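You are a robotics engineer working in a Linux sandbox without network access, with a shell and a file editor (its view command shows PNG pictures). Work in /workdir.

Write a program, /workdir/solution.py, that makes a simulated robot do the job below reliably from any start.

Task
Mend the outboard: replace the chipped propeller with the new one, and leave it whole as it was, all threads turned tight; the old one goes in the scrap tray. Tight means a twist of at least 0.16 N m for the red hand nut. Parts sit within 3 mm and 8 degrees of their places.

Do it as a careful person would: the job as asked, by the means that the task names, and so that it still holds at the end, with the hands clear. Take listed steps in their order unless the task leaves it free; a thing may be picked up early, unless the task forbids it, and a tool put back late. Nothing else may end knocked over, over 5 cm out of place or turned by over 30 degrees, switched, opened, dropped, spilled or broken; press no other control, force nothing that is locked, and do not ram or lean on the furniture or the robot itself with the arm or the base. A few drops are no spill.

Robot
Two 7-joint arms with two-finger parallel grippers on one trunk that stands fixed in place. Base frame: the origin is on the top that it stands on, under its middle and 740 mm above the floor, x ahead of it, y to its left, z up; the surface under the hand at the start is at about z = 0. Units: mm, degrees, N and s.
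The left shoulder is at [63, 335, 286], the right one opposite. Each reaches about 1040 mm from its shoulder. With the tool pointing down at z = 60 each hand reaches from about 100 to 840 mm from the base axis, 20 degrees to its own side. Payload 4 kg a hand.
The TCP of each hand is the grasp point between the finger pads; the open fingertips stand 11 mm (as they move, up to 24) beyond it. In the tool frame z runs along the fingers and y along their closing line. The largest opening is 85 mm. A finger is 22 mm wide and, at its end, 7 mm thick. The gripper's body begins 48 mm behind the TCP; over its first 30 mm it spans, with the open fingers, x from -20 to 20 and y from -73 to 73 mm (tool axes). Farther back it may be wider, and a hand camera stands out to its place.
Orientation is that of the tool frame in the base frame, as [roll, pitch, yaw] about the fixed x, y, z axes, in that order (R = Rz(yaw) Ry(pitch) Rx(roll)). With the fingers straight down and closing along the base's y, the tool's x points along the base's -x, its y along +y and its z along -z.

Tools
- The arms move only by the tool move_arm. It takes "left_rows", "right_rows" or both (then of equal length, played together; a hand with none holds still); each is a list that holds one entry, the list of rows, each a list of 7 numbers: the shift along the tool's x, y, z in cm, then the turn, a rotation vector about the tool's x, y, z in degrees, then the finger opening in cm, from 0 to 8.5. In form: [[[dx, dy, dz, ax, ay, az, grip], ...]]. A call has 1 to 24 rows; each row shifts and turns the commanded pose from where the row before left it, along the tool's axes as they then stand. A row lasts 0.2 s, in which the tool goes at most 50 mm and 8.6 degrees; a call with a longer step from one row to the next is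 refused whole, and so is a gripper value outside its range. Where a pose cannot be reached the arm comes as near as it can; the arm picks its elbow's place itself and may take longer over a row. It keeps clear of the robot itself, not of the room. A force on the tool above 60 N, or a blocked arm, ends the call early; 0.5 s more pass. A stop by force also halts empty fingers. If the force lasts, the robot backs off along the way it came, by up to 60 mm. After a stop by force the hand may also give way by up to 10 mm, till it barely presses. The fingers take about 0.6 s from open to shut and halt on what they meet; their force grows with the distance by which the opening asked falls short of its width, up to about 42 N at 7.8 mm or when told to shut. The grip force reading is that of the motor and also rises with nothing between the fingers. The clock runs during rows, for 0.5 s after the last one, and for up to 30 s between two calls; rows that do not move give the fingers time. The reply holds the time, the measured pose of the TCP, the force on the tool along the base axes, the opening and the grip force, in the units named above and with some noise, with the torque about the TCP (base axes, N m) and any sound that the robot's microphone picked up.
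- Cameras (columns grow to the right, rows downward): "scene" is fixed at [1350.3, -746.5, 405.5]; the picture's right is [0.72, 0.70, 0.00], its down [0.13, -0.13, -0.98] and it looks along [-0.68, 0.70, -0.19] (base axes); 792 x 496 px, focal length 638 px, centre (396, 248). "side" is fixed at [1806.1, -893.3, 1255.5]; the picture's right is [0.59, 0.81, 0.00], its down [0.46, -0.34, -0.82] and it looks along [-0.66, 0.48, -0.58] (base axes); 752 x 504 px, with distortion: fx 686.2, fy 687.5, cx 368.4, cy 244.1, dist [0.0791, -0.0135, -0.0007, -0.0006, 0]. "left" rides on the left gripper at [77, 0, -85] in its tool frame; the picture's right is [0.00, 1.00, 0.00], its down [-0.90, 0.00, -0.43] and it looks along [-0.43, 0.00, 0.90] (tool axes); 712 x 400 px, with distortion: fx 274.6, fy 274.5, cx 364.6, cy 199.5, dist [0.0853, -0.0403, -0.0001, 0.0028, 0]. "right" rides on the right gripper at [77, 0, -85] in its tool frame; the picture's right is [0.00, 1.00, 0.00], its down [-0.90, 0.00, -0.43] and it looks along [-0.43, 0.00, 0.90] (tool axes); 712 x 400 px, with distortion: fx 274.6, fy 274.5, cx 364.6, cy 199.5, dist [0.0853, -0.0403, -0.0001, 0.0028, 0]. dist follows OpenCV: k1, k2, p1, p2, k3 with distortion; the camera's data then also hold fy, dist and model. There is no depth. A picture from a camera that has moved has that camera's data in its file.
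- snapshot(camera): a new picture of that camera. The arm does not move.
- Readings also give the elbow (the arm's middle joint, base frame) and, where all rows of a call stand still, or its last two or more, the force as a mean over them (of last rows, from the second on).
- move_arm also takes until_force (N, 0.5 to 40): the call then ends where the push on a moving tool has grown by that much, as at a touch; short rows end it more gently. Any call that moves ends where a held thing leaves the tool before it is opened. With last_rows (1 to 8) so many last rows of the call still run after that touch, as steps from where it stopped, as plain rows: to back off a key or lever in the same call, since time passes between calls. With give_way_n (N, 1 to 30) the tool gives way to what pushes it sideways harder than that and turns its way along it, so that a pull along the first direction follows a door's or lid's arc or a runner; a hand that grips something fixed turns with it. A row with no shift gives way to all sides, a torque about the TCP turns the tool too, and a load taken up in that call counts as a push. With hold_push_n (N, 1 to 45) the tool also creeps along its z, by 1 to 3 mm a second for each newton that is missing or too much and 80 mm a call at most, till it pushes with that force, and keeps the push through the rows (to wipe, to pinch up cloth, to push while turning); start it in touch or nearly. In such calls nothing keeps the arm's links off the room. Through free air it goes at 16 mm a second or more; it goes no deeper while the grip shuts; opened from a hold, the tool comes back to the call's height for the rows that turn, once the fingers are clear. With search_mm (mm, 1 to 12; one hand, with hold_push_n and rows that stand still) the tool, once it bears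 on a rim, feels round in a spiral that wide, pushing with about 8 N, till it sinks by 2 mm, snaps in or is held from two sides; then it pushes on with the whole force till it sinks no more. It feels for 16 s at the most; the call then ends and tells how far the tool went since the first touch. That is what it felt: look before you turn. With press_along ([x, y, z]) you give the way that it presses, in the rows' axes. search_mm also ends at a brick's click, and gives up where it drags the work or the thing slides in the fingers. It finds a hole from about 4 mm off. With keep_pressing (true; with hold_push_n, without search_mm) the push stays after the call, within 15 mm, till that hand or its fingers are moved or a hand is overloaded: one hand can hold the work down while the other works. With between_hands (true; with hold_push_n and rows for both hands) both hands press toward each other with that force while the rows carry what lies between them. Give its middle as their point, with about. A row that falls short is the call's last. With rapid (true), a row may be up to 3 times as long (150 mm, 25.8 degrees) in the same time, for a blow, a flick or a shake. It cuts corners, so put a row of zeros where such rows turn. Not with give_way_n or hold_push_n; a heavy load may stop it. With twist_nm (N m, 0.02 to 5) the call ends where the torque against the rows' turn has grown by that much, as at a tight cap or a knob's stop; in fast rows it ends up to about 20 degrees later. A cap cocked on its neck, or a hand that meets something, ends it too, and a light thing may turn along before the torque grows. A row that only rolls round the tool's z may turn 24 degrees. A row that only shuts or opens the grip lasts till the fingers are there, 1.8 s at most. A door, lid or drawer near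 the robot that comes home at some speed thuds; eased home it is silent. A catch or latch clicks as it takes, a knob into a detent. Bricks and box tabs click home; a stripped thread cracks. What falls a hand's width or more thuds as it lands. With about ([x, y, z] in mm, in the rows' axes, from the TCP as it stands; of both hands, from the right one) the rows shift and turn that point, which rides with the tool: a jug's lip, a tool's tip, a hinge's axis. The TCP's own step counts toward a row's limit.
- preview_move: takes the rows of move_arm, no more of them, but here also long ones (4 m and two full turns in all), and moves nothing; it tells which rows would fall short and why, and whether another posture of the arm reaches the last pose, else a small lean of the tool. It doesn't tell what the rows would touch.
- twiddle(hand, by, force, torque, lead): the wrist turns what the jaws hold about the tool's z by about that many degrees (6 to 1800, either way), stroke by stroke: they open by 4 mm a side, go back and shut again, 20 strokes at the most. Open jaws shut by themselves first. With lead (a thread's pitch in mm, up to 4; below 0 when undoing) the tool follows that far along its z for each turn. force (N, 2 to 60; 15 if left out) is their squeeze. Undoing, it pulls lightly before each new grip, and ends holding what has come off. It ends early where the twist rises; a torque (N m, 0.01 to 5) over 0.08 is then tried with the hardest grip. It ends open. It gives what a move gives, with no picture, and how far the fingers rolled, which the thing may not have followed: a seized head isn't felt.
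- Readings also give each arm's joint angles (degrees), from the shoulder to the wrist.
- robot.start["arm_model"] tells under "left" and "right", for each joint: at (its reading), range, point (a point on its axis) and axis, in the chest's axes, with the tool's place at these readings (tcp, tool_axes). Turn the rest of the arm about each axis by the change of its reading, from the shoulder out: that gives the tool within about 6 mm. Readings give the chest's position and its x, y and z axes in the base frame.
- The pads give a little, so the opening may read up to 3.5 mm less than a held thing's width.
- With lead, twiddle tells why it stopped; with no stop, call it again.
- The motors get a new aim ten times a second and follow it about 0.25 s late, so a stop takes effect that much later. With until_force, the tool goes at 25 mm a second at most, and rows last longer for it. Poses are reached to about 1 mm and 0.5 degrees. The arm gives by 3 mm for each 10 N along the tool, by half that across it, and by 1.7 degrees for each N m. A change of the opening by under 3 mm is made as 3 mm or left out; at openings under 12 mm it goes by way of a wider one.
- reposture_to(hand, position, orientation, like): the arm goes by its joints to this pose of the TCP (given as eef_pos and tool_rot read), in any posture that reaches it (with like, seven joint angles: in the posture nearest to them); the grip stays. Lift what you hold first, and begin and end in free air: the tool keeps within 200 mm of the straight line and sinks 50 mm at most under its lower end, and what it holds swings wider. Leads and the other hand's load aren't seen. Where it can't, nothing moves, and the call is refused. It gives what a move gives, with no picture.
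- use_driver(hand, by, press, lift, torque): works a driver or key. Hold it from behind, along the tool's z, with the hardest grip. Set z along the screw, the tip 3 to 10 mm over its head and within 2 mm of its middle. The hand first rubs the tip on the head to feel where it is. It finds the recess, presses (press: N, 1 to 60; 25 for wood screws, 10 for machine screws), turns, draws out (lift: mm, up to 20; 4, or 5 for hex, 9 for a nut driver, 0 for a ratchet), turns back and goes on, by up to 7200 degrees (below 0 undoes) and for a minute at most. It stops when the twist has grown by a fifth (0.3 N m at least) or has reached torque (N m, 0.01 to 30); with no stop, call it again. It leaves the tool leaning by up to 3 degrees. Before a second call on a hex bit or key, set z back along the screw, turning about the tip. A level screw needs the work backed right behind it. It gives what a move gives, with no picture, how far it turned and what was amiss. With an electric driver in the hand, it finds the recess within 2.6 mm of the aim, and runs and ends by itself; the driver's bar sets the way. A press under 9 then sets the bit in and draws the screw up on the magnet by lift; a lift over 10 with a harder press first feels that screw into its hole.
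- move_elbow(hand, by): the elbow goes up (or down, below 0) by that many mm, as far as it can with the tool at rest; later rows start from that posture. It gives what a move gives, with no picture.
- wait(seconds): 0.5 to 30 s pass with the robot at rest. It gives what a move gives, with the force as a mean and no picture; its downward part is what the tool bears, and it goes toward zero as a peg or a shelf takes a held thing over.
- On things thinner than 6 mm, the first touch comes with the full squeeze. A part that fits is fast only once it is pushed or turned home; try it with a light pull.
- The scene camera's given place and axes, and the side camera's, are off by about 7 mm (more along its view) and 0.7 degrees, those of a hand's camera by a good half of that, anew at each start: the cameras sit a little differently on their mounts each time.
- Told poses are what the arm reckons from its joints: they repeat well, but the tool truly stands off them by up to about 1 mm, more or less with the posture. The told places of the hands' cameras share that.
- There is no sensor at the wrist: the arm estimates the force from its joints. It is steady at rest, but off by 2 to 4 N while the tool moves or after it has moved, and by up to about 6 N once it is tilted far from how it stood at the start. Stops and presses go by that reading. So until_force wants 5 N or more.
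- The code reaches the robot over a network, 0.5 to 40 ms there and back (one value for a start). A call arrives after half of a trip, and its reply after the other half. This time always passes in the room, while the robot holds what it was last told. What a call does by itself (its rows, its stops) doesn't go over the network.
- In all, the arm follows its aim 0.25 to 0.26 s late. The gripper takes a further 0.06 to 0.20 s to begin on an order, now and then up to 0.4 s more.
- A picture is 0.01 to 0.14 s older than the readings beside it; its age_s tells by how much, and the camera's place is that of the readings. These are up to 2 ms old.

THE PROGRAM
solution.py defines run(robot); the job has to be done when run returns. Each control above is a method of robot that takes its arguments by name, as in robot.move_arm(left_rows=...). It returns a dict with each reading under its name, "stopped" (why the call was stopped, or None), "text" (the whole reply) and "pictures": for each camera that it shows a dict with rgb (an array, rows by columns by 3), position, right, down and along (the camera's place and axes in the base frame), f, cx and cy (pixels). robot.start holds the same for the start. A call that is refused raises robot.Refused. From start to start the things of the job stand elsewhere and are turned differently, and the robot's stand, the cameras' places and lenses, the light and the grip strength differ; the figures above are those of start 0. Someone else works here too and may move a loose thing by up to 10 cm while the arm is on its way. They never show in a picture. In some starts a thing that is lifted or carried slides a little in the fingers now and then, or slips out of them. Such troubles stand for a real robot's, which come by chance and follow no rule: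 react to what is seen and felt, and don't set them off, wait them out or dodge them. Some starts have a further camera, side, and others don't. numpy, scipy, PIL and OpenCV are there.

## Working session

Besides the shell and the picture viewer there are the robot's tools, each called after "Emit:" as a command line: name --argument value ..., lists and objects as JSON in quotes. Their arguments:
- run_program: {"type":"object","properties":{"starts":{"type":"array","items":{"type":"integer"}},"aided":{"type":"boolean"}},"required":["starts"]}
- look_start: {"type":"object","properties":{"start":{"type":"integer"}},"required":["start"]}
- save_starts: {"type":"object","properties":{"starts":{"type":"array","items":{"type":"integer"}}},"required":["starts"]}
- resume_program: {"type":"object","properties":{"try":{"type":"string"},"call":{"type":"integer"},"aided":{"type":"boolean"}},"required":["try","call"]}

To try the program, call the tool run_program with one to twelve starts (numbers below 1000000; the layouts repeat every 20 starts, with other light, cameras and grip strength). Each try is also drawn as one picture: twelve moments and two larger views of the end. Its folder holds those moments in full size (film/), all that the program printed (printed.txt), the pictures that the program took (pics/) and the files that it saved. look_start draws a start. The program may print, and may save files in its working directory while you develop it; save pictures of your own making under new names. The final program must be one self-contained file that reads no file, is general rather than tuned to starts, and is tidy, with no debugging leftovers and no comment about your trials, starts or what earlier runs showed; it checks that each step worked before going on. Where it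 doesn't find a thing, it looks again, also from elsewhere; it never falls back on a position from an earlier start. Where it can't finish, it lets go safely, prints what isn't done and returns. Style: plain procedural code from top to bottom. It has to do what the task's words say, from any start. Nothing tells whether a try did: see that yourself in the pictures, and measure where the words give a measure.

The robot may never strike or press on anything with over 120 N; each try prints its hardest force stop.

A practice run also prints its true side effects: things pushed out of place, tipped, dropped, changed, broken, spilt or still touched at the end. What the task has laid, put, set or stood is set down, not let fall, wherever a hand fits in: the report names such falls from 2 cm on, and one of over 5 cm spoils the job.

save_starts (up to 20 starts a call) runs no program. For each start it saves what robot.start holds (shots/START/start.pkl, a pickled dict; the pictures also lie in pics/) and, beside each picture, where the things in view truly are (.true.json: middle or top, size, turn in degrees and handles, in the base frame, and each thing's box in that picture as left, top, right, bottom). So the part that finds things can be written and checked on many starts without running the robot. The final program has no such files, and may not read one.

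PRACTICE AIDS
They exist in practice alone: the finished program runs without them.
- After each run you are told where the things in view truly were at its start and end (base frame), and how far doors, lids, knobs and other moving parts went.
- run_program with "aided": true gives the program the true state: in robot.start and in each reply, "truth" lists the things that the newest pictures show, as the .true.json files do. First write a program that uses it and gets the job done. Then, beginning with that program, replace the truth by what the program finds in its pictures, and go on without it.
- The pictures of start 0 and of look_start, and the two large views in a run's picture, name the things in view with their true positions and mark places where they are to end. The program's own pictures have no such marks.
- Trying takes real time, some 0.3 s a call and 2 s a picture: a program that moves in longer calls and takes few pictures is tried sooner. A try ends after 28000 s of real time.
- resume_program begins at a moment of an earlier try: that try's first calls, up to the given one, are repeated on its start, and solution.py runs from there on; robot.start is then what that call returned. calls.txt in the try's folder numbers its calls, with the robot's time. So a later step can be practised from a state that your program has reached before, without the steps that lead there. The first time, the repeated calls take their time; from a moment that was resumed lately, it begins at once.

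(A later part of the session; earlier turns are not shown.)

```bash
cd /workdir && cat dev/src/d_plan.py dev/src/e_look.py
```

```text
# ---------------------------------------------------------------- keeping clear

def solids(without=None):
    """What stands on the top, as upright boxes with round corners: x, y, turn, half sizes, rounding, bottom, top."""
    shaft, yaw = S['shaft'], S['stand_yaw']
    boxes = [(*(shaft + (start + end) / 2 * bearing(yaw + 90)), yaw, half, (end - start) / 2, 0, 0, top)
             for half, start, end, top in STAND] + [(*shaft, 0, 0, 0, 6, 0, SHAFT_TOP)]
    middle, yaw = S['tray']
    boxes += [(*middle, yaw, TRAY_HALF, TRAY_HALF, 0, 0, TRAY_FLOOR)]
    boxes += [(*(middle + TRAY_HALF * bearing(a)), a, 0, TRAY_HALF, 5, 0, TRAY_RIM) for a in yaw + np.arange(4) * 90]
    for name, place in S['places'].items():
        if name != without and place:
            (x, y, z), up = place['at'], place['up']
            boxes.append((x, y, 0, 0, 0, WIDTH[name] / 2 + 2, z - depth(name, up), z + depth(name, -up)))
            for turn in (-93, 27, 147) if name in PROPELLERS else ():
                out, thick = frame(up) @ above(52 * bearing(place['yaw'] + turn), -7), 13 + 35 * math.hypot(*up[:2])
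                boxes.append((x + out[0], y + out[1], math.degrees(math.atan2(out[1], out[0])), 8, 0, 28,
                              z + out[2] - thick, z + out[2] + thick))
    return np.array(boxes, float)


def gaps(points, boxes):
    """How far each point is from each box, seen from above."""
    dx, dy = (np.asarray(points)[..., None, k] - boxes[:, k] for k in (0, 1))
    cos, sin = np.cos(np.radians(boxes[:, 2])), np.sin(np.radians(boxes[:, 2]))
    x, y = abs(dx * cos + dy * sin) - boxes[:, 3], abs(dy * cos - dx * sin) - boxes[:, 4]
    return np.hypot(np.maximum(x, 0), np.maximum(y, 0)) - boxes[:, 5]


def floor_at(xy):
    """The level of the board, the tray's floor or the top there."""
    boxes = solids()
    return boxes[:, 7].max(initial=0, where=(gaps(xy, boxes) <= 0) & np.isin(boxes[:, 7], (BOARD_TOP, TRAY_FLOOR)))


def obstacles(without=None):
    """The height of everything on the top as it now stands, leaving out one part."""
    boxes = solids(without)
    return np.maximum(S['heights'], ((gaps(GRID, boxes) < 4) * boxes[:, 7]).max(axis=2))


def surroundings(without=None, floor=0.0):
    """The known boxes that rise above a floor, and for each level how far each cell is from anything else."""
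    boxes = solids(without)
    return boxes[boxes[:, 7] > floor + 2], np.array([ndimage.distance_transform_edt(S['heights'] <= z) * CELL
                                                     for z in np.arange(0, WALL, CELL)])


def box_clearance(boxes, points):
    return np.max([gaps(points, boxes), boxes[:, 6] - points[:, 2:], points[:, 2:] - boxes[:, 7]], axis=0).min()


def hand_points(gap):
    """Points on the outside of the hand, in the tool's frame; the first twenty lie on the fingers."""
    tip, half = fingertip(gap), gap / 2
    finger = [(half + 1, tip), (half + 8, tip), (half + 13, -8), (half + 26, -32), (half + 31, -50)]
    points = [(x, side * y, z) for x in (-11, 11) for side in (-1, 1) for y, z in finger]
    points += [(x, y, -48) for x in (-20, 20) for y in (-20, 20)]
    points += [(*(52 * bearing(a)), z) for a in range(0, 360, 45) for z in (-80, -140, -200, -260, -320)]
    points += [(x, y, z) for x in (60, 92) for y in (-22, 22) for z in (-70, -105)]
    return np.array(points, float)


def hand_at(point, heading, tilt, gap):
    """Points on the hand at a pose, and round the forearm where it leaves the wrist."""
    axes = tool_axes(heading, tilt)
    return point + np.vstack([hand_points(gap) @ axes.T, circle(95, 40, 8) - HAND * axes[:, 2]])


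def clearance(room, hand, point, heading, tilt, gap, run_in=0.0):
    """The room that a hand has as it comes down and then in along its fingers to a pose; none if out of reach."""
    back = -run_in * tool_axes(heading, tilt)[:, 2]
    if not all(arm_plan(point + shift, heading, tilt, hand) for shift in (0, back, back + 50 * UP)):
        return -1.0
    way = [0 * back, back / 2] + [back + rise * UP for rise in (0, 40, 80, 120)]
    points = (hand_at(point, heading, tilt, gap) + np.array(way)[:, None]).reshape(-1, 3)
    where = np.c_[np.maximum(points[:, 2] - 3, 0), points[:, :2] - GRID[0, 0]] / CELL
    return min(box_clearance(room[0], points), ndimage.map_coordinates(room[1], where.T, order=1, mode='nearest').min())


def grip_point(name, place, heading, tilt=0.0):
    """Where the TCP is when the jaws hold a part: a propeller by the end of its hub, the others as low as they can."""
    at, up, lean = place['at'], place['up'], 11 * math.sin(math.radians(tilt))
    if name in PROPELLERS:
        tips = at + up * (13 if up[2] > 0 else -16) + 0.5 * abs(lean) * UP
    else:
        tips = at + (1.7 + abs(lean) - depth(name, up)) * UP
    return tips + above(0.8 * lean * bearing(heading), 0) - fingertip(WIDTH[name]) * tool_axes(heading, tilt)[:, 2]


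def hang(heading, tilt=0.0):
    """From the TCP to the middle of the held part."""
    return tool_axes(heading, tilt) @ S['hang']


def way_to(goal, heading, tilt, margin):
    """Stops that lead up, round the shoulder over everything on the way, and down to the goal."""
    start, (heading0, tilt0) = pose()[0], attitude()
    if np.linalg.norm((goal - start)[:2]) < 10 and abs(heading - heading0) < 5 and abs(tilt - tilt0) < 5:
        return [(goal, heading, tilt)]
    hub, held = SHOULDER[S['hand']][:2], S['held']
    heights = ndimage.maximum_filter(obstacles(held), size=5)
    ends = np.array([(np.linalg.norm(p[:2] - hub), azimuth(p), p[2], *stance)
                     for p, stance in ((start, (heading0, tilt0)), (goal, (heading, tilt)))])
    way = np.linspace(*ends, 2 + int(np.linalg.norm((goal - start)[:2]) // 15))
    needs = []
    for reach, swing, _, *stance in way:
        points = hand_at(0, *stance, WIDTH[held] if held else S['grip'][S['hand']])
        if held:
            underside = np.vstack([circle(share * RADIUS[held], -HEIGHT[held] / 2, 12) for share in (0, 0.5, 1)])
            points = np.vstack([points, underside + hang(*stance) - SLIDE * UP])
        needs.append(np.max(heights[cell(hub + reach * bearing(swing) + points[:, :2])] - points[:, 2]) + margin)
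    stops = []
    for index in [*range(0, len(way) - 1, 5), len(way) - 1]:
        reach, swing, level, *stance = way[index]
        point = above(hub + reach * bearing(swing), max(level, *needs[max(index - 5, 0):]))
        while point[2] > level + 5 and not arm_plan(point, *stance, S['hand']) and reach > 400:
            point[2] -= 5
        stops.append((point, *stance))
    return stops + [(goal, heading, tilt)]


def travel(goal, heading, tilt=0.0):
    """Takes the hand to a pose in free air; where that fails it tries again higher up, then in a fresh posture.

    A wrist that is straight or bent back would flip over in a wide turn, so it is unwound first."""
    for attempt in range(3):
        heading0, tilt0 = attitude()
        turning = abs(heading - azimuth(goal) - heading0 + azimuth(pose()[0])) > 35 or abs(tilt - tilt0) > 15
        if attempt == 2 or cramped() or turning and reading('joint angles')[5] < 12:
            unwind()
        raise_elbow()
        stopped = play(route(way_to(goal, heading, tilt, 12 + 40 * attempt), 40))
        check_hold()
        if not stopped and 3 < np.linalg.norm(pose()[0] - goal) < 30:
            raise_elbow()
            stopped = move(goal, heading, tilt, until_force=15)
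        short = pose()[0] - goal
        if not stopped and not cramped() and np.linalg.norm(short) < 8 and abs(attitude()[0] - heading) < 5:
            return
        move(pose()[0] + 30 * UP)
        if stopped and np.linalg.norm(short[:2]) < 30:
            break
    raise Stuck('the hand did not get through to %s' % np.round(goal))


def check_hold():
    if S['held'] and (reading('finger_gap') < 5 or 'left the tool' in (S['last']['stopped'] or '')):
        raise Lost()


# ---------------------------------------------------------------- looking round

def look():
    """A picture from the camera of the hand in use, with what its own fingers and their load hide marked."""
    hand = S['hand']
    pic = develop(S['robot'].snapshot(camera=hand)['pictures'][hand], S['gains'][hand])
    pic['position'], pic['axes'] = remount(pic['position'], pic['axes'], S['mount'][hand])
    p, axes = pose()
    fingers = hand_points(reading('finger_gap'))[:20]
    pic['hidden'] = np.zeros_like(pic['top'])
    for side in (-1, 1):
        corners = project(pic, p + fingers[side * fingers[:, 1] > 0] @ axes.T).astype(np.int32)
        cv2.fillConvexPoly(pic['hidden'], cv2.convexHull(corners[corners[:, 0] > -5000]), 1)
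    for name in ('cap', 'ring', 'old', 'new'):
        pic[name] *= 1 - pic['hidden']
    if S['held']:
        load = shape(pic, S['held'], p + axes @ S['hang'], axes @ S['axis'])[0]
        cv2.fillConvexPoly(pic['hidden'], load.astype(np.int32), 1)
    return pic


def rest_pose():
    return REST * (1, SIDE[S['hand']], 1), 90.0 * SIDE[S['hand']]


def withdraw():
    """Takes the empty hand up and out of the way."""
    unwind()
    move(*rest_pose())


def use(hand):
    if hand != S['hand']:
        withdraw()
        S['hand'] = hand


def survey():
    """Maps the top from above and finds the outboard, the tray and the likely places of the new propeller."""
    pics = [develop(S['robot'].start['pictures'][hand], S['gains'][hand]) for hand in SIDE]
    for S['hand'] in SIDE:
        swing_to(*rest_pose())
        pics.append(look())
    for x, y in ((480, 200), (300, 120), (540, 400)):
        for S['hand'] in SIDE:
            move(np.array([x, y * SIDE[S['hand']], 440.0]))
            pics.append(look())
            move(*rest_pose())
        for pic in pics:
            carve(pic)
        S['table'] = table_outline()
        S['shaft'], S['tray'] = find_stack(pics), find_tray(pics)
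        if S['shaft'] is not None and S['tray'] and propeller_guesses(pics, 'new'):
            return pics
    raise Stuck('the outboard, the tray and the new propeller were not all seen')


def choose_hand(places):
    """The hand whose shoulder lies at the most comfortable distance from these places."""
    return min(SIDE, key=lambda hand: sum((np.linalg.norm(xy - SHOULDER[hand][:2]) - 430) ** 2 for xy in places))


def calibrate():
    """Looks at the cap from all round, which tells where the shaft is and how the hand's camera sits."""
    hand, side, level = S['hand'], SIDE[S['hand']], SEAT['cap'] + HEIGHT['cap'] / 2
    swing, views, pics = azimuth(S['shaft']), [], []
    move(above((pose()[0][:2] + S['shaft']) / 2, 400), swing + 90 * side)
    for z, turn in ((290, 90), (290, 0), (290, -90), (245, -90), (245, 90)):
        if z < 290 and len(views) < 2:
            raise Stuck('the cap on the shaft was not made out')
        raise_elbow()
        if pics:
            play(roll_rows(attitude()[0] - swing - turn * side))
        settle(above(S['shaft'], z), swing + turn * side, within=1.5)
        pics.append(look())
        centre, match = fit(pics[-1], 'cap', above(S['shaft'], level), 12 if views else 30, deep=8)
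        if match > 0.2:
            told = remount(pics[-1]['position'], pics[-1]['axes'], -S['mount'][hand])
            views.append((*told, pics[-1]['axes'] @ (centre - pics[-1]['position'])))
            S['mount'][hand], S['shaft'] = solve_mount(views, level)
    return pics[:3]


def on_shaft(name, lift=0.0):
    return {'at': above(S['shaft'], SEAT[name] + HEIGHT[name] / 2 + lift), 'up': UP, 'yaw': S['stand_yaw'],
            'mounted': True}


def get_bearings():
    """Finds everything that the job needs, and keeps in the map only what else stands on the top."""
    pics = survey()
    guesses = propeller_guesses(pics, 'new')
    S['hand'] = S['worker'] = choose_hand([S['shaft'], guesses[0]])
    for pic in calibrate():
        carve(pic)
        pics.append(pic)
    S['stand_yaw'] = find_stand_yaw(pics)
    S['work'] = azimuth(S['shaft']) + wrap(S['stand_yaw'] + 15 - azimuth(S['shaft']), 30)
    S['places'] = {name: on_shaft(name) for name in ('cap', 'nut', 'ring', 'spacer', 'old')}
    S['heights'][(gaps(GRID, solids()).min(axis=2) < 28) | (distance_to(S['shaft']) < 100)] = 0
    beyond, nearest = ndimage.distance_transform_edt(~ndimage.binary_erosion(S['table']), return_indices=True)
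    S['heights'] = np.where(beyond * CELL > OVERHANG, WALL, S['heights'][tuple(nearest)])
    guess = above((propeller_guesses(pics, 'new') or guesses)[0], HEIGHT['new'] / 2)
    look_again('new', guess)
    for at in (guess, S['places']['new']['at']):
        if np.linalg.norm(at - S['places']['new']['at']) < 130:
            S['heights'][distance_to(at) < 105] = 0
    S['places']['new']['fresh'] = False


def viewpoint(room, hand, target, heading, lowest):
    """The nearest place from which a hand's camera has a free sight of a point, or None."""
    axes = tool_axes(heading)
    offsets = np.mgrid[-240:241:60, -240:241:60, lowest:400:40].reshape(3, -1).T
    ahead, aside, high = ((offsets @ axes + CAMERA) * (1, 1, -1)).T
    in_picture = (ahead > -0.03 * high) & (ahead < 0.6 * high) & (abs(aside) < 0.7 * high)
    for offset in sorted(offsets[in_picture], key=np.linalg.norm):
        sight = offset + axes @ CAMERA
        line = target + np.linspace(25 * sight / np.linalg.norm(sight), sight, 25)
        if box_clearance(room[0], line) > 5 and clearance(room, hand, target + offset, heading, 0, 85) > 25:
            return target + offset
    return None


def pictures_of(target, lowest):
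    """Up to three pictures of a point from different sides, by the hand that gets the most of them."""
    room, plans = surroundings(), []
    for hand in sorted(SIDE, key=lambda hand: hand != S['worker']):
        views = {}
        for turn in (90, -90, 0, 45, -45, 120, -120):
            heading = azimuth(target, hand) + turn
            point = viewpoint(room, hand, target, heading, lowest) if len(views) < 3 else None
            if point is not None:
                views[heading] = point
        plans.append((hand, views))
    hand, views = max(plans, key=lambda plan: len(plan[1]))
    pics = []
    if views:
        use(hand)
        S['grip'][hand] = 85
    for heading in sorted(views, reverse=bool(attitude()[0] > azimuth(target))):
        with contextlib.suppress(Stuck):
            travel(views[heading], heading)
            pics.append(look())
            carve(pics[-1], 120)
    return pics


def is_free(name, at):
    """Whether no other part is known to be at a place."""
    return all(other == name or not place or np.linalg.norm(place['at'] - at) > (40 if other in PROPELLERS else 9)
               for other, place in S['places'].items())


def examine(name, near):
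    """Looks closely at a place; if the part is there, notes how it lies."""
    pics = pictures_of(near, 80)
    if len(pics) < 2:
        return False
    place = dict(fit_pose(pics, name, near), yaw=0.0, fresh=True)
    at, up = place['at'], place['up']
    if name == 'nut' and brass_side(pics, place) < 0:
        place['up'] = -up
    if abs(up[2]) > math.cos(math.radians(9)):
        place['up'] = np.sign(place['up'][2]) * UP
    raised = at[2] - depth(name, place['up']) - floor_at(at)
    at[2] -= raised * (raised < 5)
    clearness = 1.0
    if name in PROPELLERS:
        place['yaw'], clearness = max((blade_yaw(pic, name, place) for pic in pics), key=lambda seen: seen[1])
    boxes = solids()
    support = boxes[:, 7].max(initial=0, where=gaps(at, boxes) < RADIUS[name])
    if place['match'] > 0.19 and clearness > 0.3 and -16 < raised < support - floor_at(at) + 10 and is_free(name, at):
        S['places'][name] = place
        S['heights'][distance_to(at) < WIDTH[name] / 2 + 12] = 0
        return True
    return False


def find(name, near):
    """Searches for a part, first round a point, then round the outboard, then all over the top."""
    S['places'][name], tried = None, []
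    round_stand = [S['shaft'] + spin('z', S['stand_yaw'])[:2, :2] @ xy for xy in ((-70, 60), (70, 60), (0, -130))]
    all_over = sorted(GRID[::25, ::25][S['table'][::25, ::25]], key=lambda xy: np.linalg.norm(xy - near[:2]))
    for spot in [near, *round_stand, *all_over]:
        pics = pictures_of(above(spot, 20), 240)
        if pics and name == 'old':
            S['tray'] = find_tray(pics, S['tray']) or S['tray']
        limit = len(tried) + 3
        for at, match in sorted((seen for pic in pics for seen in scan(pic, name)), key=lambda seen: -seen[1]):
            new = all(np.linalg.norm(at - other) > 18 for other in tried)
            if match > 0.18 and len(tried) < limit and new and is_free(name, at):
                tried.append(at)
                if examine(name, at):
                    return
    raise Hidden('the %s was not found' % TITLE[name])


def look_again(name, near):
    """Makes sure of where and how a part lies that should be near a point."""
    S['places'][name] = None
    if not examine(name, near):
        find(name, near)
```

```bash
cd /workdir && cat dev/src/c_vision.py dev/src/c2_fit.py; cat dev/src/z_dbg.py dev/src/x7.py
```

```text
# ---------------------------------------------------------------- seeing

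def lens(pic):
    matrix = np.array([[pic['f'], 0, pic['cx']], [0, pic.get('fy', pic['f']), pic['cy']], [0, 0, 1.0]])
    return matrix, np.array(pic.get('dist', np.zeros(5)), float)


def project(pic, points):
    """Pixels of points in the base frame; what lies behind or far beside the camera falls off the picture."""
    matrix, (k1, k2, p1, p2, k3) = lens(pic)
    q = (np.asarray(points, float) - pic['position']) @ pic['axes'].T
    depth = np.maximum(q[..., 2], 1e-3)
    x, y = q[..., 0] / depth, q[..., 1] / depth
    r2 = np.minimum(x * x + y * y, 2.6)
    k = 1 + r2 * (k1 + r2 * (k2 + r2 * k3))
    u = x * k + 2 * p1 * x * y + p2 * (r2 + 2 * x * x)
    v = y * k + p1 * (r2 + 2 * y * y) + 2 * p2 * x * y
    uv = np.stack([u * matrix[0, 0] + matrix[0, 2], v * matrix[1, 1] + matrix[1, 2]], -1)
    return np.where(r2[..., None] < 2.6, uv - 0.5, -1e4)


def on_level(pic, pixels, z):
    """Where the rays through these pixels meet the level z."""
    flat = cv2.undistortPoints(np.reshape(pixels, (-1, 1, 2)).astype(float) + 0.5, *lens(pic))[:, 0]
    rays = np.c_[flat, np.ones(len(flat))] @ pic['axes']
    return pic['position'] + rays * (z - pic['position'][2]) / np.minimum(rays[:, 2:], -1e-3)


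def sample(image, uv):
    """Values of an image at pixels of any shape; zero off the picture."""
    out = [ndimage.map_coordinates(layer, [uv[..., 1], uv[..., 0]], order=1, output=np.float32)
           for layer in np.moveaxis(np.atleast_3d(image), 2, 0)]
    return out[0] if image.ndim == 2 else np.stack(out, -1)


def colour_gains(raw):
    """The factors that undo a camera's colour cast, from a picture whose bluest part is the top."""
    rgb = cv2.GaussianBlur(raw['rgb'].astype(np.float32), (0, 0), 2) + 1
    r, g, b = np.moveaxis(rgb, 2, 0)
    blueness = b / r * ((b > 40) & (b > 0.8 * g))
    return TOP_COLOUR / np.median(rgb[blueness >= np.percentile(blueness, 80)], axis=0)


def develop(raw, gains):
    """A picture with its colours balanced on the blue top, and masks of the colours that matter."""
    pic = dict(raw, position=np.array(raw['position'], float),
               axes=np.array([raw['right'], raw['down'], raw['along']], float))
    rgb = gains * (cv2.GaussianBlur(raw['rgb'].astype(np.float32), (0, 0), 0.7) + 1)
    r, g, b = np.moveaxis(rgb, 2, 0)
    bluish = (b > 1.18 * r) & (g > 1.12 * r) & (b > 0.95 * g) & (b > 50)
    if bluish.sum() > 2000:
        rgb *= TOP_COLOUR / np.median(rgb[bluish], axis=0)
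    r, g, b = np.moveaxis(rgb, 2, 0)
    warmth = (g - b) / np.maximum(r - b, 1)
    grey = (b < 1.27 * r) & (r < 1.3 * b)
    glare = raw['rgb'][..., :2].min(axis=2) > 245
    masks = {'top': (b > 1.27 * r) & (g > 1.16 * r) & (b < 1.33 * g) & (b > 45),
             'tray': (r > 1.5 * g) & (r > 2 * b) & (r > 115) & (warmth > 0.16) & (warmth < 0.48),
             'wood': (r > 1.4 * b) & (warmth > 0.48) & (warmth < 1.2) & (r > 30),
             'nut': (r > 1.7 * g) & (r > 55) & (warmth < 0.13),
             'cap': (rgb.max(axis=2) < 64) & (abs(r - b) < 14),
             'spacer': (b < np.where(g > 0.93 * r, 0.82, 0.59) * g) & (r > 60) & (r < 1.6 * g) & (g < 1.1 * r) | glare,
             'ring': grey & (g > 62) | glare, 'new': grey & (g > 85) | glare, 'old': grey & (g > 38)}
    pic.update({name: mask.astype(np.float32) for name, mask in masks.items()}, tone=np.log(rgb + 20))
    return pic


def blobs(mask, least):
    """The pixels (column, row) of each connected patch of a mask."""
    labels, _ = ndimage.label(mask)
    found = []
    for index, window in enumerate(ndimage.find_objects(labels), 1):
        rows, columns = np.nonzero(labels[window] == index)
        if len(rows) >= least:
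            found.append(np.c_[columns + window[1].start, rows + window[0].start])
    return found


def ground_view(pic, name, z):
    """A mask of the picture laid onto the map's cells at the level z."""
    return sample(pic[name], project(pic, np.dstack([GRID, np.full(GRID.shape[:2], z)])))


def cell(xy):
    index = np.rint((np.asarray(xy)[..., :2] - GRID[0, 0]) / CELL).astype(int)
    return tuple(np.moveaxis(np.clip(index, 0, np.array(GRID.shape[:2]) - 1), -1, 0))


def in_frame(origin, yaw):
    """The map's cells in a frame at `origin`, turned by `yaw`."""
    return (GRID - origin[:2]) @ spin('z', yaw)[:2, :2]


def distance_to(xy):
    return np.linalg.norm(GRID - np.asarray(xy)[:2], axis=2)


def carve(pic, highest=TALLEST):
    """Lowers the height map wherever the picture shows the bare top behind, sparing what is over `highest`."""
    clear = cv2.erode(pic['top'], np.ones((3, 3), np.uint8))
    for z in np.arange(0, highest, 15.0):
        open_cells = (S['heights'] > z) & (S['heights'] <= highest)
        points = np.c_[GRID[open_cells], np.full(open_cells.sum(), z)]
        S['heights'][open_cells] = np.where(sample(clear, project(pic, points)) > 0.9, z, S['heights'][open_cells])


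def table_outline():
    """The cells of the top: all within the outline of its largest bare patch."""
    bare = ndimage.binary_opening(S['heights'] == 0, iterations=2)
    cells = np.vstack([b for b in blobs(bare, 200)] or [np.zeros((1, 2), int)])
    return cv2.fillConvexPoly(np.zeros(bare.shape, np.uint8), cv2.convexHull(cells.astype(np.int32)), 1) > 0


def find_stack(pics):
    """Where the red nut on the shaft is, as most pictures agree."""
    level = SEAT['nut'] + 8
    seen = []
    for index, pic in enumerate(pics):
        for patch in blobs(cv2.dilate(pic['nut'], np.ones((3, 3), np.uint8)), 25):
            points = on_level(pic, patch, level)
            middle = points.mean(axis=0)
            width = np.ptp(patch, axis=0).max() * np.linalg.norm(middle - pic['position']) / pic['f']
            if 22 < width < 85 and S['heights'][cell(middle)] > 0 and S['table'][cell(middle)]:
                seen.append((index, middle[:2]))
    best = []
    for _, xy in seen:
        group = {index: other for index, other in seen if np.linalg.norm(other - xy) < 28}
        if len(group) > len(best):
            best = list(group.values())
    return np.median(best, axis=0) if len(best) >= 2 else None


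def find_stand_yaw(pics):
    """The turn of the stand's wooden board about the shaft."""
    wood = sum(ground_view(pic, 'wood', BOARD_TOP) - ground_view(pic, 'top', BOARD_TOP) for pic in pics)
    scores = []
    for yaw in range(360):
        x, y = np.moveaxis(in_frame(S['shaft'], yaw), 2, 0)
        inside = np.minimum(STAND[0][0] - abs(x), np.minimum(y - STAND[0][1], STAND[0][2] - y))
        scores.append((np.clip(inside / CELL + 0.5, 0, 1) * wood).sum())
    return float(np.argmax(ndimage.gaussian_filter1d(scores, 1.5, mode='wrap')))


def find_tray(pics, earlier=None):
    """Middle and turn of the orange tray; where the pictures leave it open, as near to `earlier` as they allow."""
    levels = (TRAY_FLOOR, TRAY_RIM)
    orange = sum(np.minimum(*(ground_view(pic, 'tray', z) for z in levels)) for pic in pics) * S['table']
    bare = sum(np.maximum(*(ground_view(pic, 'top', z) for z in levels)) for pic in pics)
    evidence = ((orange - bare) / np.maximum(orange + bare, 1)).astype(np.float32)

    def square(offsets, yaw):
        return np.clip((TRAY_HALF - abs(offsets @ spin('z', yaw)[:2, :2]).max(axis=2)) / CELL + 0.5, 0, 1)

    def pull(xy, yaw):
        if earlier is None:
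            return 0
        return 0.15 * np.linalg.norm(xy - earlier[0], axis=-1) + 0.3 * abs(wrap(yaw - earlier[1], 90))

    best, offsets = (60, None), np.moveaxis(np.mgrid[-20:21, -20:21], 0, 2) * CELL
    for yaw in range(0, 90, 3):
        kernel = square(offsets, yaw).astype(np.float32)
        score = cv2.filter2D(evidence, -1, kernel, borderType=cv2.BORDER_CONSTANT) - pull(GRID, yaw)
        if score.max() > best[0]:
            best = (score.max(), np.r_[GRID.reshape(-1, 2)[score.argmax()], yaw])
    if best[1] is None:
        return None
    fine = optimize.minimize(lambda q: pull(q[:2], q[2]) - (square(GRID - q[:2], q[2]) * evidence).sum(), best[1],
                             method='Nelder-Mead',
                             options={'initial_simplex': best[1] + np.diag([5, 5, 2, 0])[:, :3], 'xatol': 0.5}).x
    return fine[:2], fine[2]


def circle(radius, z, count=36):
    turns = np.linspace(0, 2 * np.pi, count, endpoint=False)
    return np.c_[radius * np.cos(turns), radius * np.sin(turns), np.full(count, z)]


def outline(pic, points):
    """The convex outline of some points in the picture, as evenly spaced pixels."""
    corners = cv2.convexHull(project(pic, points).astype(np.float32))[:, 0]
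    corners = np.vstack([corners, corners[:1]])
    run = np.r_[0, np.cumsum(np.linalg.norm(np.diff(corners, axis=0), axis=1))]
    return np.stack([np.interp(np.linspace(0, run[-1], 60, endpoint=False), run, c) for c in corners.T], 1)


def direction(lean, towards):
    """The unit vector that leans that far from the vertical."""
    return above(math.sin(math.radians(lean)) * bearing(towards), math.cos(math.radians(lean)))


def frame(up):
    """Axes whose z is `up`."""
    towards = spin('z', math.degrees(math.atan2(up[1], up[0])))
    return towards @ spin('y', math.degrees(math.acos(np.clip(up[2], -1, 1)))) @ towards.T


def depth(name, up):
    """How far a part's lowest point lies below its middle when its axis points along `up`."""
    return max(r * math.hypot(*up[:2]) - (z - HEIGHT[name] / 2) * up[2] for r, z in PROFILE[name])


def shape(pic, name, centre, up):
    """The closed curves along which a part shows edges: its outline first, then the circles on the face in view."""
    base, axes, end = centre - up * HEIGHT[name] / 2, frame(up), int((pic['position'] - centre) @ up > 0)
    body = np.vstack([circle(r, z) for r, z in PROFILE[name]])
    faces = [circle(r, HEIGHT[name] * end) for r in MARKS[name][end]]
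    return [outline(pic, base + body @ axes.T)] + [project(pic, base + face @ axes.T) for face in faces]


def best_shift(pic, name, curves, reach):
    """The shift in pixels that lays a part's curves best on edges round its colour, and how well they then match."""
    def patch(image, uv):
        return cv2.getRectSubPix(image, (2 * reach + 1, 2 * reach + 1), tuple(map(float, uv)))

    def contrast(uv, step):
        return (np.square(patch(pic['tone'], uv + step) - patch(pic['tone'], uv - step)).sum(axis=2) + 1e-4) ** 0.25

    edges = []
    for curve in curves:
        tangents = np.roll(curve, -1, 0) - np.roll(curve, 1, 0)
        for uv, along in zip(curve, tangents / (np.linalg.norm(tangents, axis=1)[:, None] + 1e-9)):
            edges.append(contrast(uv, np.array([along[1], -along[0]])) - contrast(uv, along))
    areas = [cv2.contourArea(curve.astype(np.float32)) for curve in curves]
    face = curves[1] if name in PROPELLERS or name in ('ring', 'spacer') and areas[1] > 0.5 * areas[0] else curves[0]
    colour = np.mean([patch(pic[name], uv) for uv in 0.75 * face[::2] + 0.25 * face.mean(axis=0)], axis=0)
    match = np.mean(edges, axis=0) * np.clip(2 * colour - 0.5, 0, 1)
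    v, u = np.add(np.unravel_index(match[1:-1, 1:-1].argmax(), (2 * reach - 1,) * 2), 1)
    fine = [np.clip((c - a) / (2 * (2 * b - a - c) + 1e-6), -1, 1)
            for a, b, c in (match[v, u - 1:u + 2], match[v - 1:v + 2, u])]
    return np.array([u, v]) + fine - reach, match[v, u]


def in_view(pic, point, margin=12):
    rows, columns = pic['top'].shape
    u, v = project(pic, point)
    return margin < u < columns - margin and margin < v < rows - margin


def fit(pic, name, centre, within, up=UP, deep=0):
    """Moves a part's middle to where it matches the picture best, and tells how well that is.

    It keeps its level, unless `deep` lets it go that far along the line of sight as well."""
    def shifted(middle, reach):
        if not in_view(pic, middle):
            return middle, 0.0
        shift, match = best_shift(pic, name, shape(pic, name, middle, up), reach)
        return on_level(pic, project(pic, middle) + shift, middle[2])[0], match

    distance = np.linalg.norm(centre - pic['position'])
    centre = shifted(centre, int(within * pic['f'] / distance) + 2)[0]
    sight = (centre - pic['position']) / distance
    trials = [shifted(centre + further * sight, 3 + deep) for further in range(-deep, deep + 1)]
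    return max(trials, key=lambda trial: trial[1])


def fit_loose(pic, name, centre, within, up):
    """Like `fit`, for a part that lies by itself: a small one matches less where its colour goes on round it."""
    centre, match = fit(pic, name, centre, within, up)
    if match > 0 and name not in PROPELLERS:
        curve = shape(pic, name, centre, up)[0]
        outward = curve - curve.mean(axis=0)
        match *= 1 - sample(pic[name], curve + 5 * outward / np.linalg.norm(outward, axis=1)[:, None]).mean()
    return centre, match


def blades(yaw):
    """Points all over a propeller's three blades, from its middle."""
    along, across, _ = np.vstack([circle(size, 0, 18) for size in (0.3, 0.6, 0.8, 0.95)]).T
    chord = 27.5 * across - 3.4 * along
    blade = np.c_[51 + 34 * along, 0.949 * chord, 0.316 * chord - 7]
    blade = blade[np.linalg.norm(blade[:, :2], axis=1) > 32]
    return np.vstack([blade @ spin('z', yaw - 93 + turn).T for turn in (0, 120, 240)])


def blade_yaw(pic, name, place):
    """A propeller's turn, and how clearly its blades show."""
    evidence, axes = pic[name] - pic['top'], frame(place['up'])
    cover = [sample(evidence, project(pic, place['at'] + blades(yaw) @ axes.T)).mean() for yaw in range(120)]
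    cover = ndimage.gaussian_filter1d(cover, 3, mode='wrap')
    return float(cover.argmax()), np.ptp(cover) * (cover.max() > 0.4)


def scan(pic, name):
    """The places on the top where the picture seems to show a part, upright or lying, each with its match."""
    lying = {'cap': [direction(110, towards) for towards in range(0, 360, 45)], 'old': [], 'new': []}
    ups = [UP] + lying.get(name, [direction(90, towards) for towards in range(0, 180, 20)])
    coloured = ndimage.maximum_filter(ground_view(pic, name, 0.7 * HEIGHT[name]), size=5) > 0.9
    near = distance_to(pic['position']) < 1.3 * pic['position'][2]
    spots = GRID[::5, ::5][(coloured & near & ndimage.binary_dilation(S['table'], iterations=2))[::5, ::5]]
    return [max((fit_loose(pic, name, above(xy, floor_at(xy) + depth(name, up)), 30, up) for up in ups),
                key=lambda trial: trial[1]) for xy in spots]


def crossing(pics, fits, guess):
    """The point nearest to the lines of sight from each picture through the middle fitted in it."""
    left, right = 1e-3 * np.eye(3), 1e-3 * guess
    for pic, (centre, match) in zip(pics, fits):
        sight = (centre - pic['position']) / np.linalg.norm(centre - pic['position'])
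        across = (np.eye(3) - np.outer(sight, sight)) * match ** 2
        left, right = left + across, right + across @ centre
    return np.linalg.solve(left, right)


def fit_pose(pics, name, near):
    """Middle and axis of a part that lies anyhow near a point, and how well they match these pictures."""
    def trial(up, centre, within):
        centre = crossing(pics, [fit(pic, name, centre, within, up) for pic in pics], centre)
        return {'at': centre, 'up': up, 'match': np.mean([fit_loose(pic, name, centre, 0, up)[1] for pic in pics])}

    def refined(place):
        for step in (10, 5, 5):
            ups = [frame(place['up']) @ direction(step, towards) for towards in range(0, 360, 60)]
            place = max((trial(up, place['at'], 3) for up in ups + [place['up']]), key=lambda other: other['match'])
        return place

    ups = [direction(lean, towards) for lean in range(0, 91 if name in ('nut', 'ring', 'spacer') else 181, 22)
           for towards in np.linspace(0, 360, 1 + int(14 * math.sin(math.radians(lean))), endpoint=False)]
    rough = sorted((trial(up, near, 30 if name in PROPELLERS else 18) for up in ups), key=lambda place: -place['match'])
    return max(map(refined, rough[:4]), key=lambda place: place['match'])


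def brass_side(pics, place):
    """Above zero if the nut's upper side, the one with the broad brass ring, looks along the place's axis."""
    vote = 0.0
    for pic in pics:
        sight = pic['position'] - place['at']
        facing = sight @ place['up'] / np.linalg.norm(sight)
        rings = [circle(radius, np.sign(facing) * HEIGHT['nut'] / 2) @ frame(place['up']).T for radius in (6.5, 11)]
        inner, outer = sample(pic['tone'] @ (1, -1, 0), project(pic, place['at'] + rings)).mean(axis=1)
        vote += facing * (0.7 - inner / max(outer, 0.2))
    return vote


def propeller_guesses(pics, name):
    """The places on the top that look most like a propeller of this colour, the likeliest first."""
    own, bare = (sum(ground_view(pic, mask, 20) for pic in pics) for mask in (name, 'top'))
    evidence = ((own - bare) / np.maximum(own + bare, 1) * S['table']).astype(np.float32)
    offsets = np.moveaxis(np.mgrid[-11:12, -11:12], 0, 2) * CELL
    away = np.linalg.norm(offsets, axis=2)
    scores = []
    for yaw in range(0, 120, 15):
        body = (np.linalg.norm(offsets[:, :, None] - blades(yaw)[:, :2], axis=3).min(axis=2) < 5) | (away < 34)
        around = ~body & (away < 110)
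        scores.append(cv2.filter2D(evidence, -1, (body / body.sum() - around / around.sum()).astype(np.float32)))
    score = np.max(scores, axis=0) * (distance_to(S['shaft']) > 110)
    peaks = (score == ndimage.maximum_filter(score, size=13)) & (score > 0.5)
    return [xy for _, xy in sorted(zip(-score[peaks], GRID[peaks].tolist()))]


def remount(position, axes, error):
    """A camera's place and axes, put right by the error of its mount: three shifts and three turns."""
    return position + error[:3] @ axes, Rotation.from_rotvec(error[3:], degrees=True).as_matrix() @ axes


def solve_mount(views, z):
    """The error of the hand camera's mount and the place of a thing at the level z that was seen in these views."""
    def misfit(unknown):
        terms = [unknown[:3] / 3, unknown[3:6] / 0.4]
        for position, axes, seen in views:
            position, axes = remount(position, axes, unknown[:6])
            miss = axes @ (above(unknown[6:], z) - position) - seen
            sight = seen / np.linalg.norm(seen)
            terms += [np.cross(miss, sight) / 0.3, [miss @ sight / 3]]
        return np.concatenate(terms)

    position, axes, seen = views[-1]
    best = optimize.least_squares(misfit, np.r_[np.zeros(6), (position + seen @ axes)[:2]], loss='soft_l1').x
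    return best[:6], best[6:]


import pickle,builtins,sys,traceback
OUT=open('log.txt','w'); LOG=[]; TRUTH={}; DEPTH=[0]
NAMES={'cap':'black cone cap','nut':'red hand nut','ring':'zinc anode ring','spacer':'brass spacer','old':'chipped propeller','new':'new propeller','tray':'scrap tray'}
def say(*a): builtins.print(*a,file=OUT,flush=True)
def print(*a): say('PRINT',*a); builtins.print(*a)
def brief(x):
    if isinstance(x,tuple) and len(x)==2 and all(isinstance(v,np.ndarray) and v.ndim>1 for v in x): return 'room'
    if isinstance(x,dict): return 'pic' if 'tone' in x else '{'+' '.join(f'{k}={brief(v)}' for k,v in x.items())+'}'
    if isinstance(x,np.ndarray): return str(x.astype(float).round(1).tolist()) if x.size<7 else 'arr'
    if isinstance(x,(list,tuple)): return '('+' '.join(brief(v) for v in x[:7])+')'
    if isinstance(x,(float,np.floating)): return '%.2f'%x
    return getattr(x,'__name__',str(x))
def state():
    r=S['last'];h=S['hand']
    return f"{h[0]} {r[h+'_eef_pos']} {[round(a) for a in attitude()]} F{r[h+'_contact_force']} Tz{r[h+'_wrist_torque'][2]} gap{r[h+'_finger_gap']} j{[round(x) for x in r[h+'_joint angles']]}".replace(', ',',')
def note(r):
    for x in r.get('truth') or []: TRUTH[x['name']]=x
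def tstr(n):
    t=TRUTH.get(NAMES.get(n))
    if not t or 'centre' not in t: return ''
    return f"T{t['handles'][0][:2]+t['centre'][2:] if n in PROPELLERS else t['centre']} y{t['yaw']} t{t['tilt']}".replace(', ',',')
def trace(fn,enter):
    f=globals()[fn]
    def g(*a,**k):
        if 'worst' in k: return f(*a,**k)
        n=next((x for x in a if isinstance(x,str) and x in NAMES),None) or S.get('held'); pad=' '*DEPTH[0]
        if enter: say(f"{S['last']['time_s']:6.1f} {pad}> {fn}{brief(a)}")
        DEPTH[0]+=1; r='EXC'
        try: r=f(*a,**k); return r
        except Exception as e: r='EXC '+type(e).__name__+' '+str(e); raise
        finally:
            DEPTH[0]-=1; say(f"{S['last']['time_s']:6.1f} {pad}< {fn}{brief(a)} = {brief(r)} | {state() if fn not in QUIET else ''} {tstr(n)}")
    g.__name__=fn; globals()[fn]=g
QUIET=('fit_pose','brass_side','examine','still_there','solve_mount','find_stack','find_tray','find_stand_yaw','choose_grip','parking_spot','fit')
for fn in 'set_aside scrap mount recover find align turn_over make_room'.split(): trace(fn,True)
for fn in ('travel approach shut_on lower release park reach_shaft pull_cap unscrew take_off thread_on tighten press_cap seen_on_shaft felt_on_shaft swing_to calibrate unwind'.split()+list(QUIET[:-1])): trace(fn,False)
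_fit=fit
def fit(pic,name,*a,**k):
    r=_fit(pic,name,*a,**k)
    if sys._getframe(1).f_code.co_name in('calibrate','still_there','seen_on_shaft','recover','note_sag'): say('        fit',name,brief(r),tstr(name))
    return r
class Spy:
    def __init__(s,r): s.r=r; s.start=r.start; s.Refused=r.Refused; s.n=0
    def __getattr__(s,name):
        def call(**k):
            r=getattr(s.r,name)(**k); note(r); s.n+=1
            if name=='snapshot':
                h=S['hand']; cam=k['camera']; pic=r['pictures'][cam]; f=sys._getframe(2)
                LOG.append(dict(tag=f.f_code.co_name+' '+str(f.f_locals.get('name','')),t=S['last']['time_s'],cam=cam,pic={k:v for k,v in pic.items() if k!='rgb'},png=cv2.imencode('.png',pic['rgb'])[1],truth=r.get('truth'),pos=S['last'][h+'_eef_pos'],rot=S['last'][h+'_tool_rot'],gap=S['last'][h+'_finger_gap'],mount=S['mount'][h],held=S['held']))
            else:
                e=[l for l in r['text'].split('\n') if not l.startswith(('stopped in row','left_','right_','chest','time','right joints','left joints','stops so far','hardest press'))]
                o={a:b for a,b in k.items() if 'rows' not in a and a!='like'}
                if e or r['stopped'] and 'changed by as much' not in r['stopped'] or name=='move_elbow' or 'hold_push_n' in k or (S.get('held') and VERBOSE):
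                    old=S['last']; S['last']=r; say(f"{r['time_s']:6.1f}      call{s.n} {name} {o} STOP:{(r['stopped'] or '')[:90]} {e} {state()} {tstr(S.get('held'))}"); S['last']=old
            return r
        return call
VERBOSE=False
_run=run
def run(robot):
    note(robot.start)
    try: _run(Spy(robot))
    except Exception: say(traceback.format_exc()); raise
    finally: pickle.dump(LOG,open('log.pkl','wb')); pickle.dump({k:v for k,v in S.items() if k not in('robot','last')},open('state.pkl','wb'))


import random
RNG=random.Random(); DROPS={}; P_DROP=0.4; SALT=1
_route=route; _play=play
def play(rows, **options):
    f=sys._getframe(1)
    if S['held'] and f.f_code.co_name=='travel' and len(rows)>4 and S['held'] in WHICH and DROPS.get(S['held'],0)<2 and RNG.random()<P_DROP:
        name=S['held']; p,axes=pose(); P=[]
        for r in rows:
            p=p+axes@np.array(r[:3])*10; axes=axes@Rotation.from_rotvec(r[3:6],degrees=True).as_matrix(); P.append(p)
        ok=[k for k in range(1,len(rows)) if P[k][2]>130]
        if ok:
            k=RNG.choice(ok); DROPS[name]=DROPS.get(name,0)+1
            if k>20: _play(rows[:k-10]); rows=rows[k-10:]; k=10
            _play(rows[:k]+[r[:6]+[8.5] for r in rows[k:k+2]])
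            S['last']=dict(S['last'],stopped='the held thing left the tool')
            say('%6.1f DROP'%S['last']['time_s'],name,state(),'dshaft %.0f'%np.linalg.norm(pose()[0][:2]-S['shaft']))
            return S['last']['stopped']
    return _play(rows, **options)
WHICH=tuple(TITLE)
_run0=_run
def _run(robot):
    RNG.seed(str(robot.start['left_eef_pos'])+str(int(robot.start['pictures']['left']['rgb'].sum()))+str(SALT))
    _run0(robot)
```

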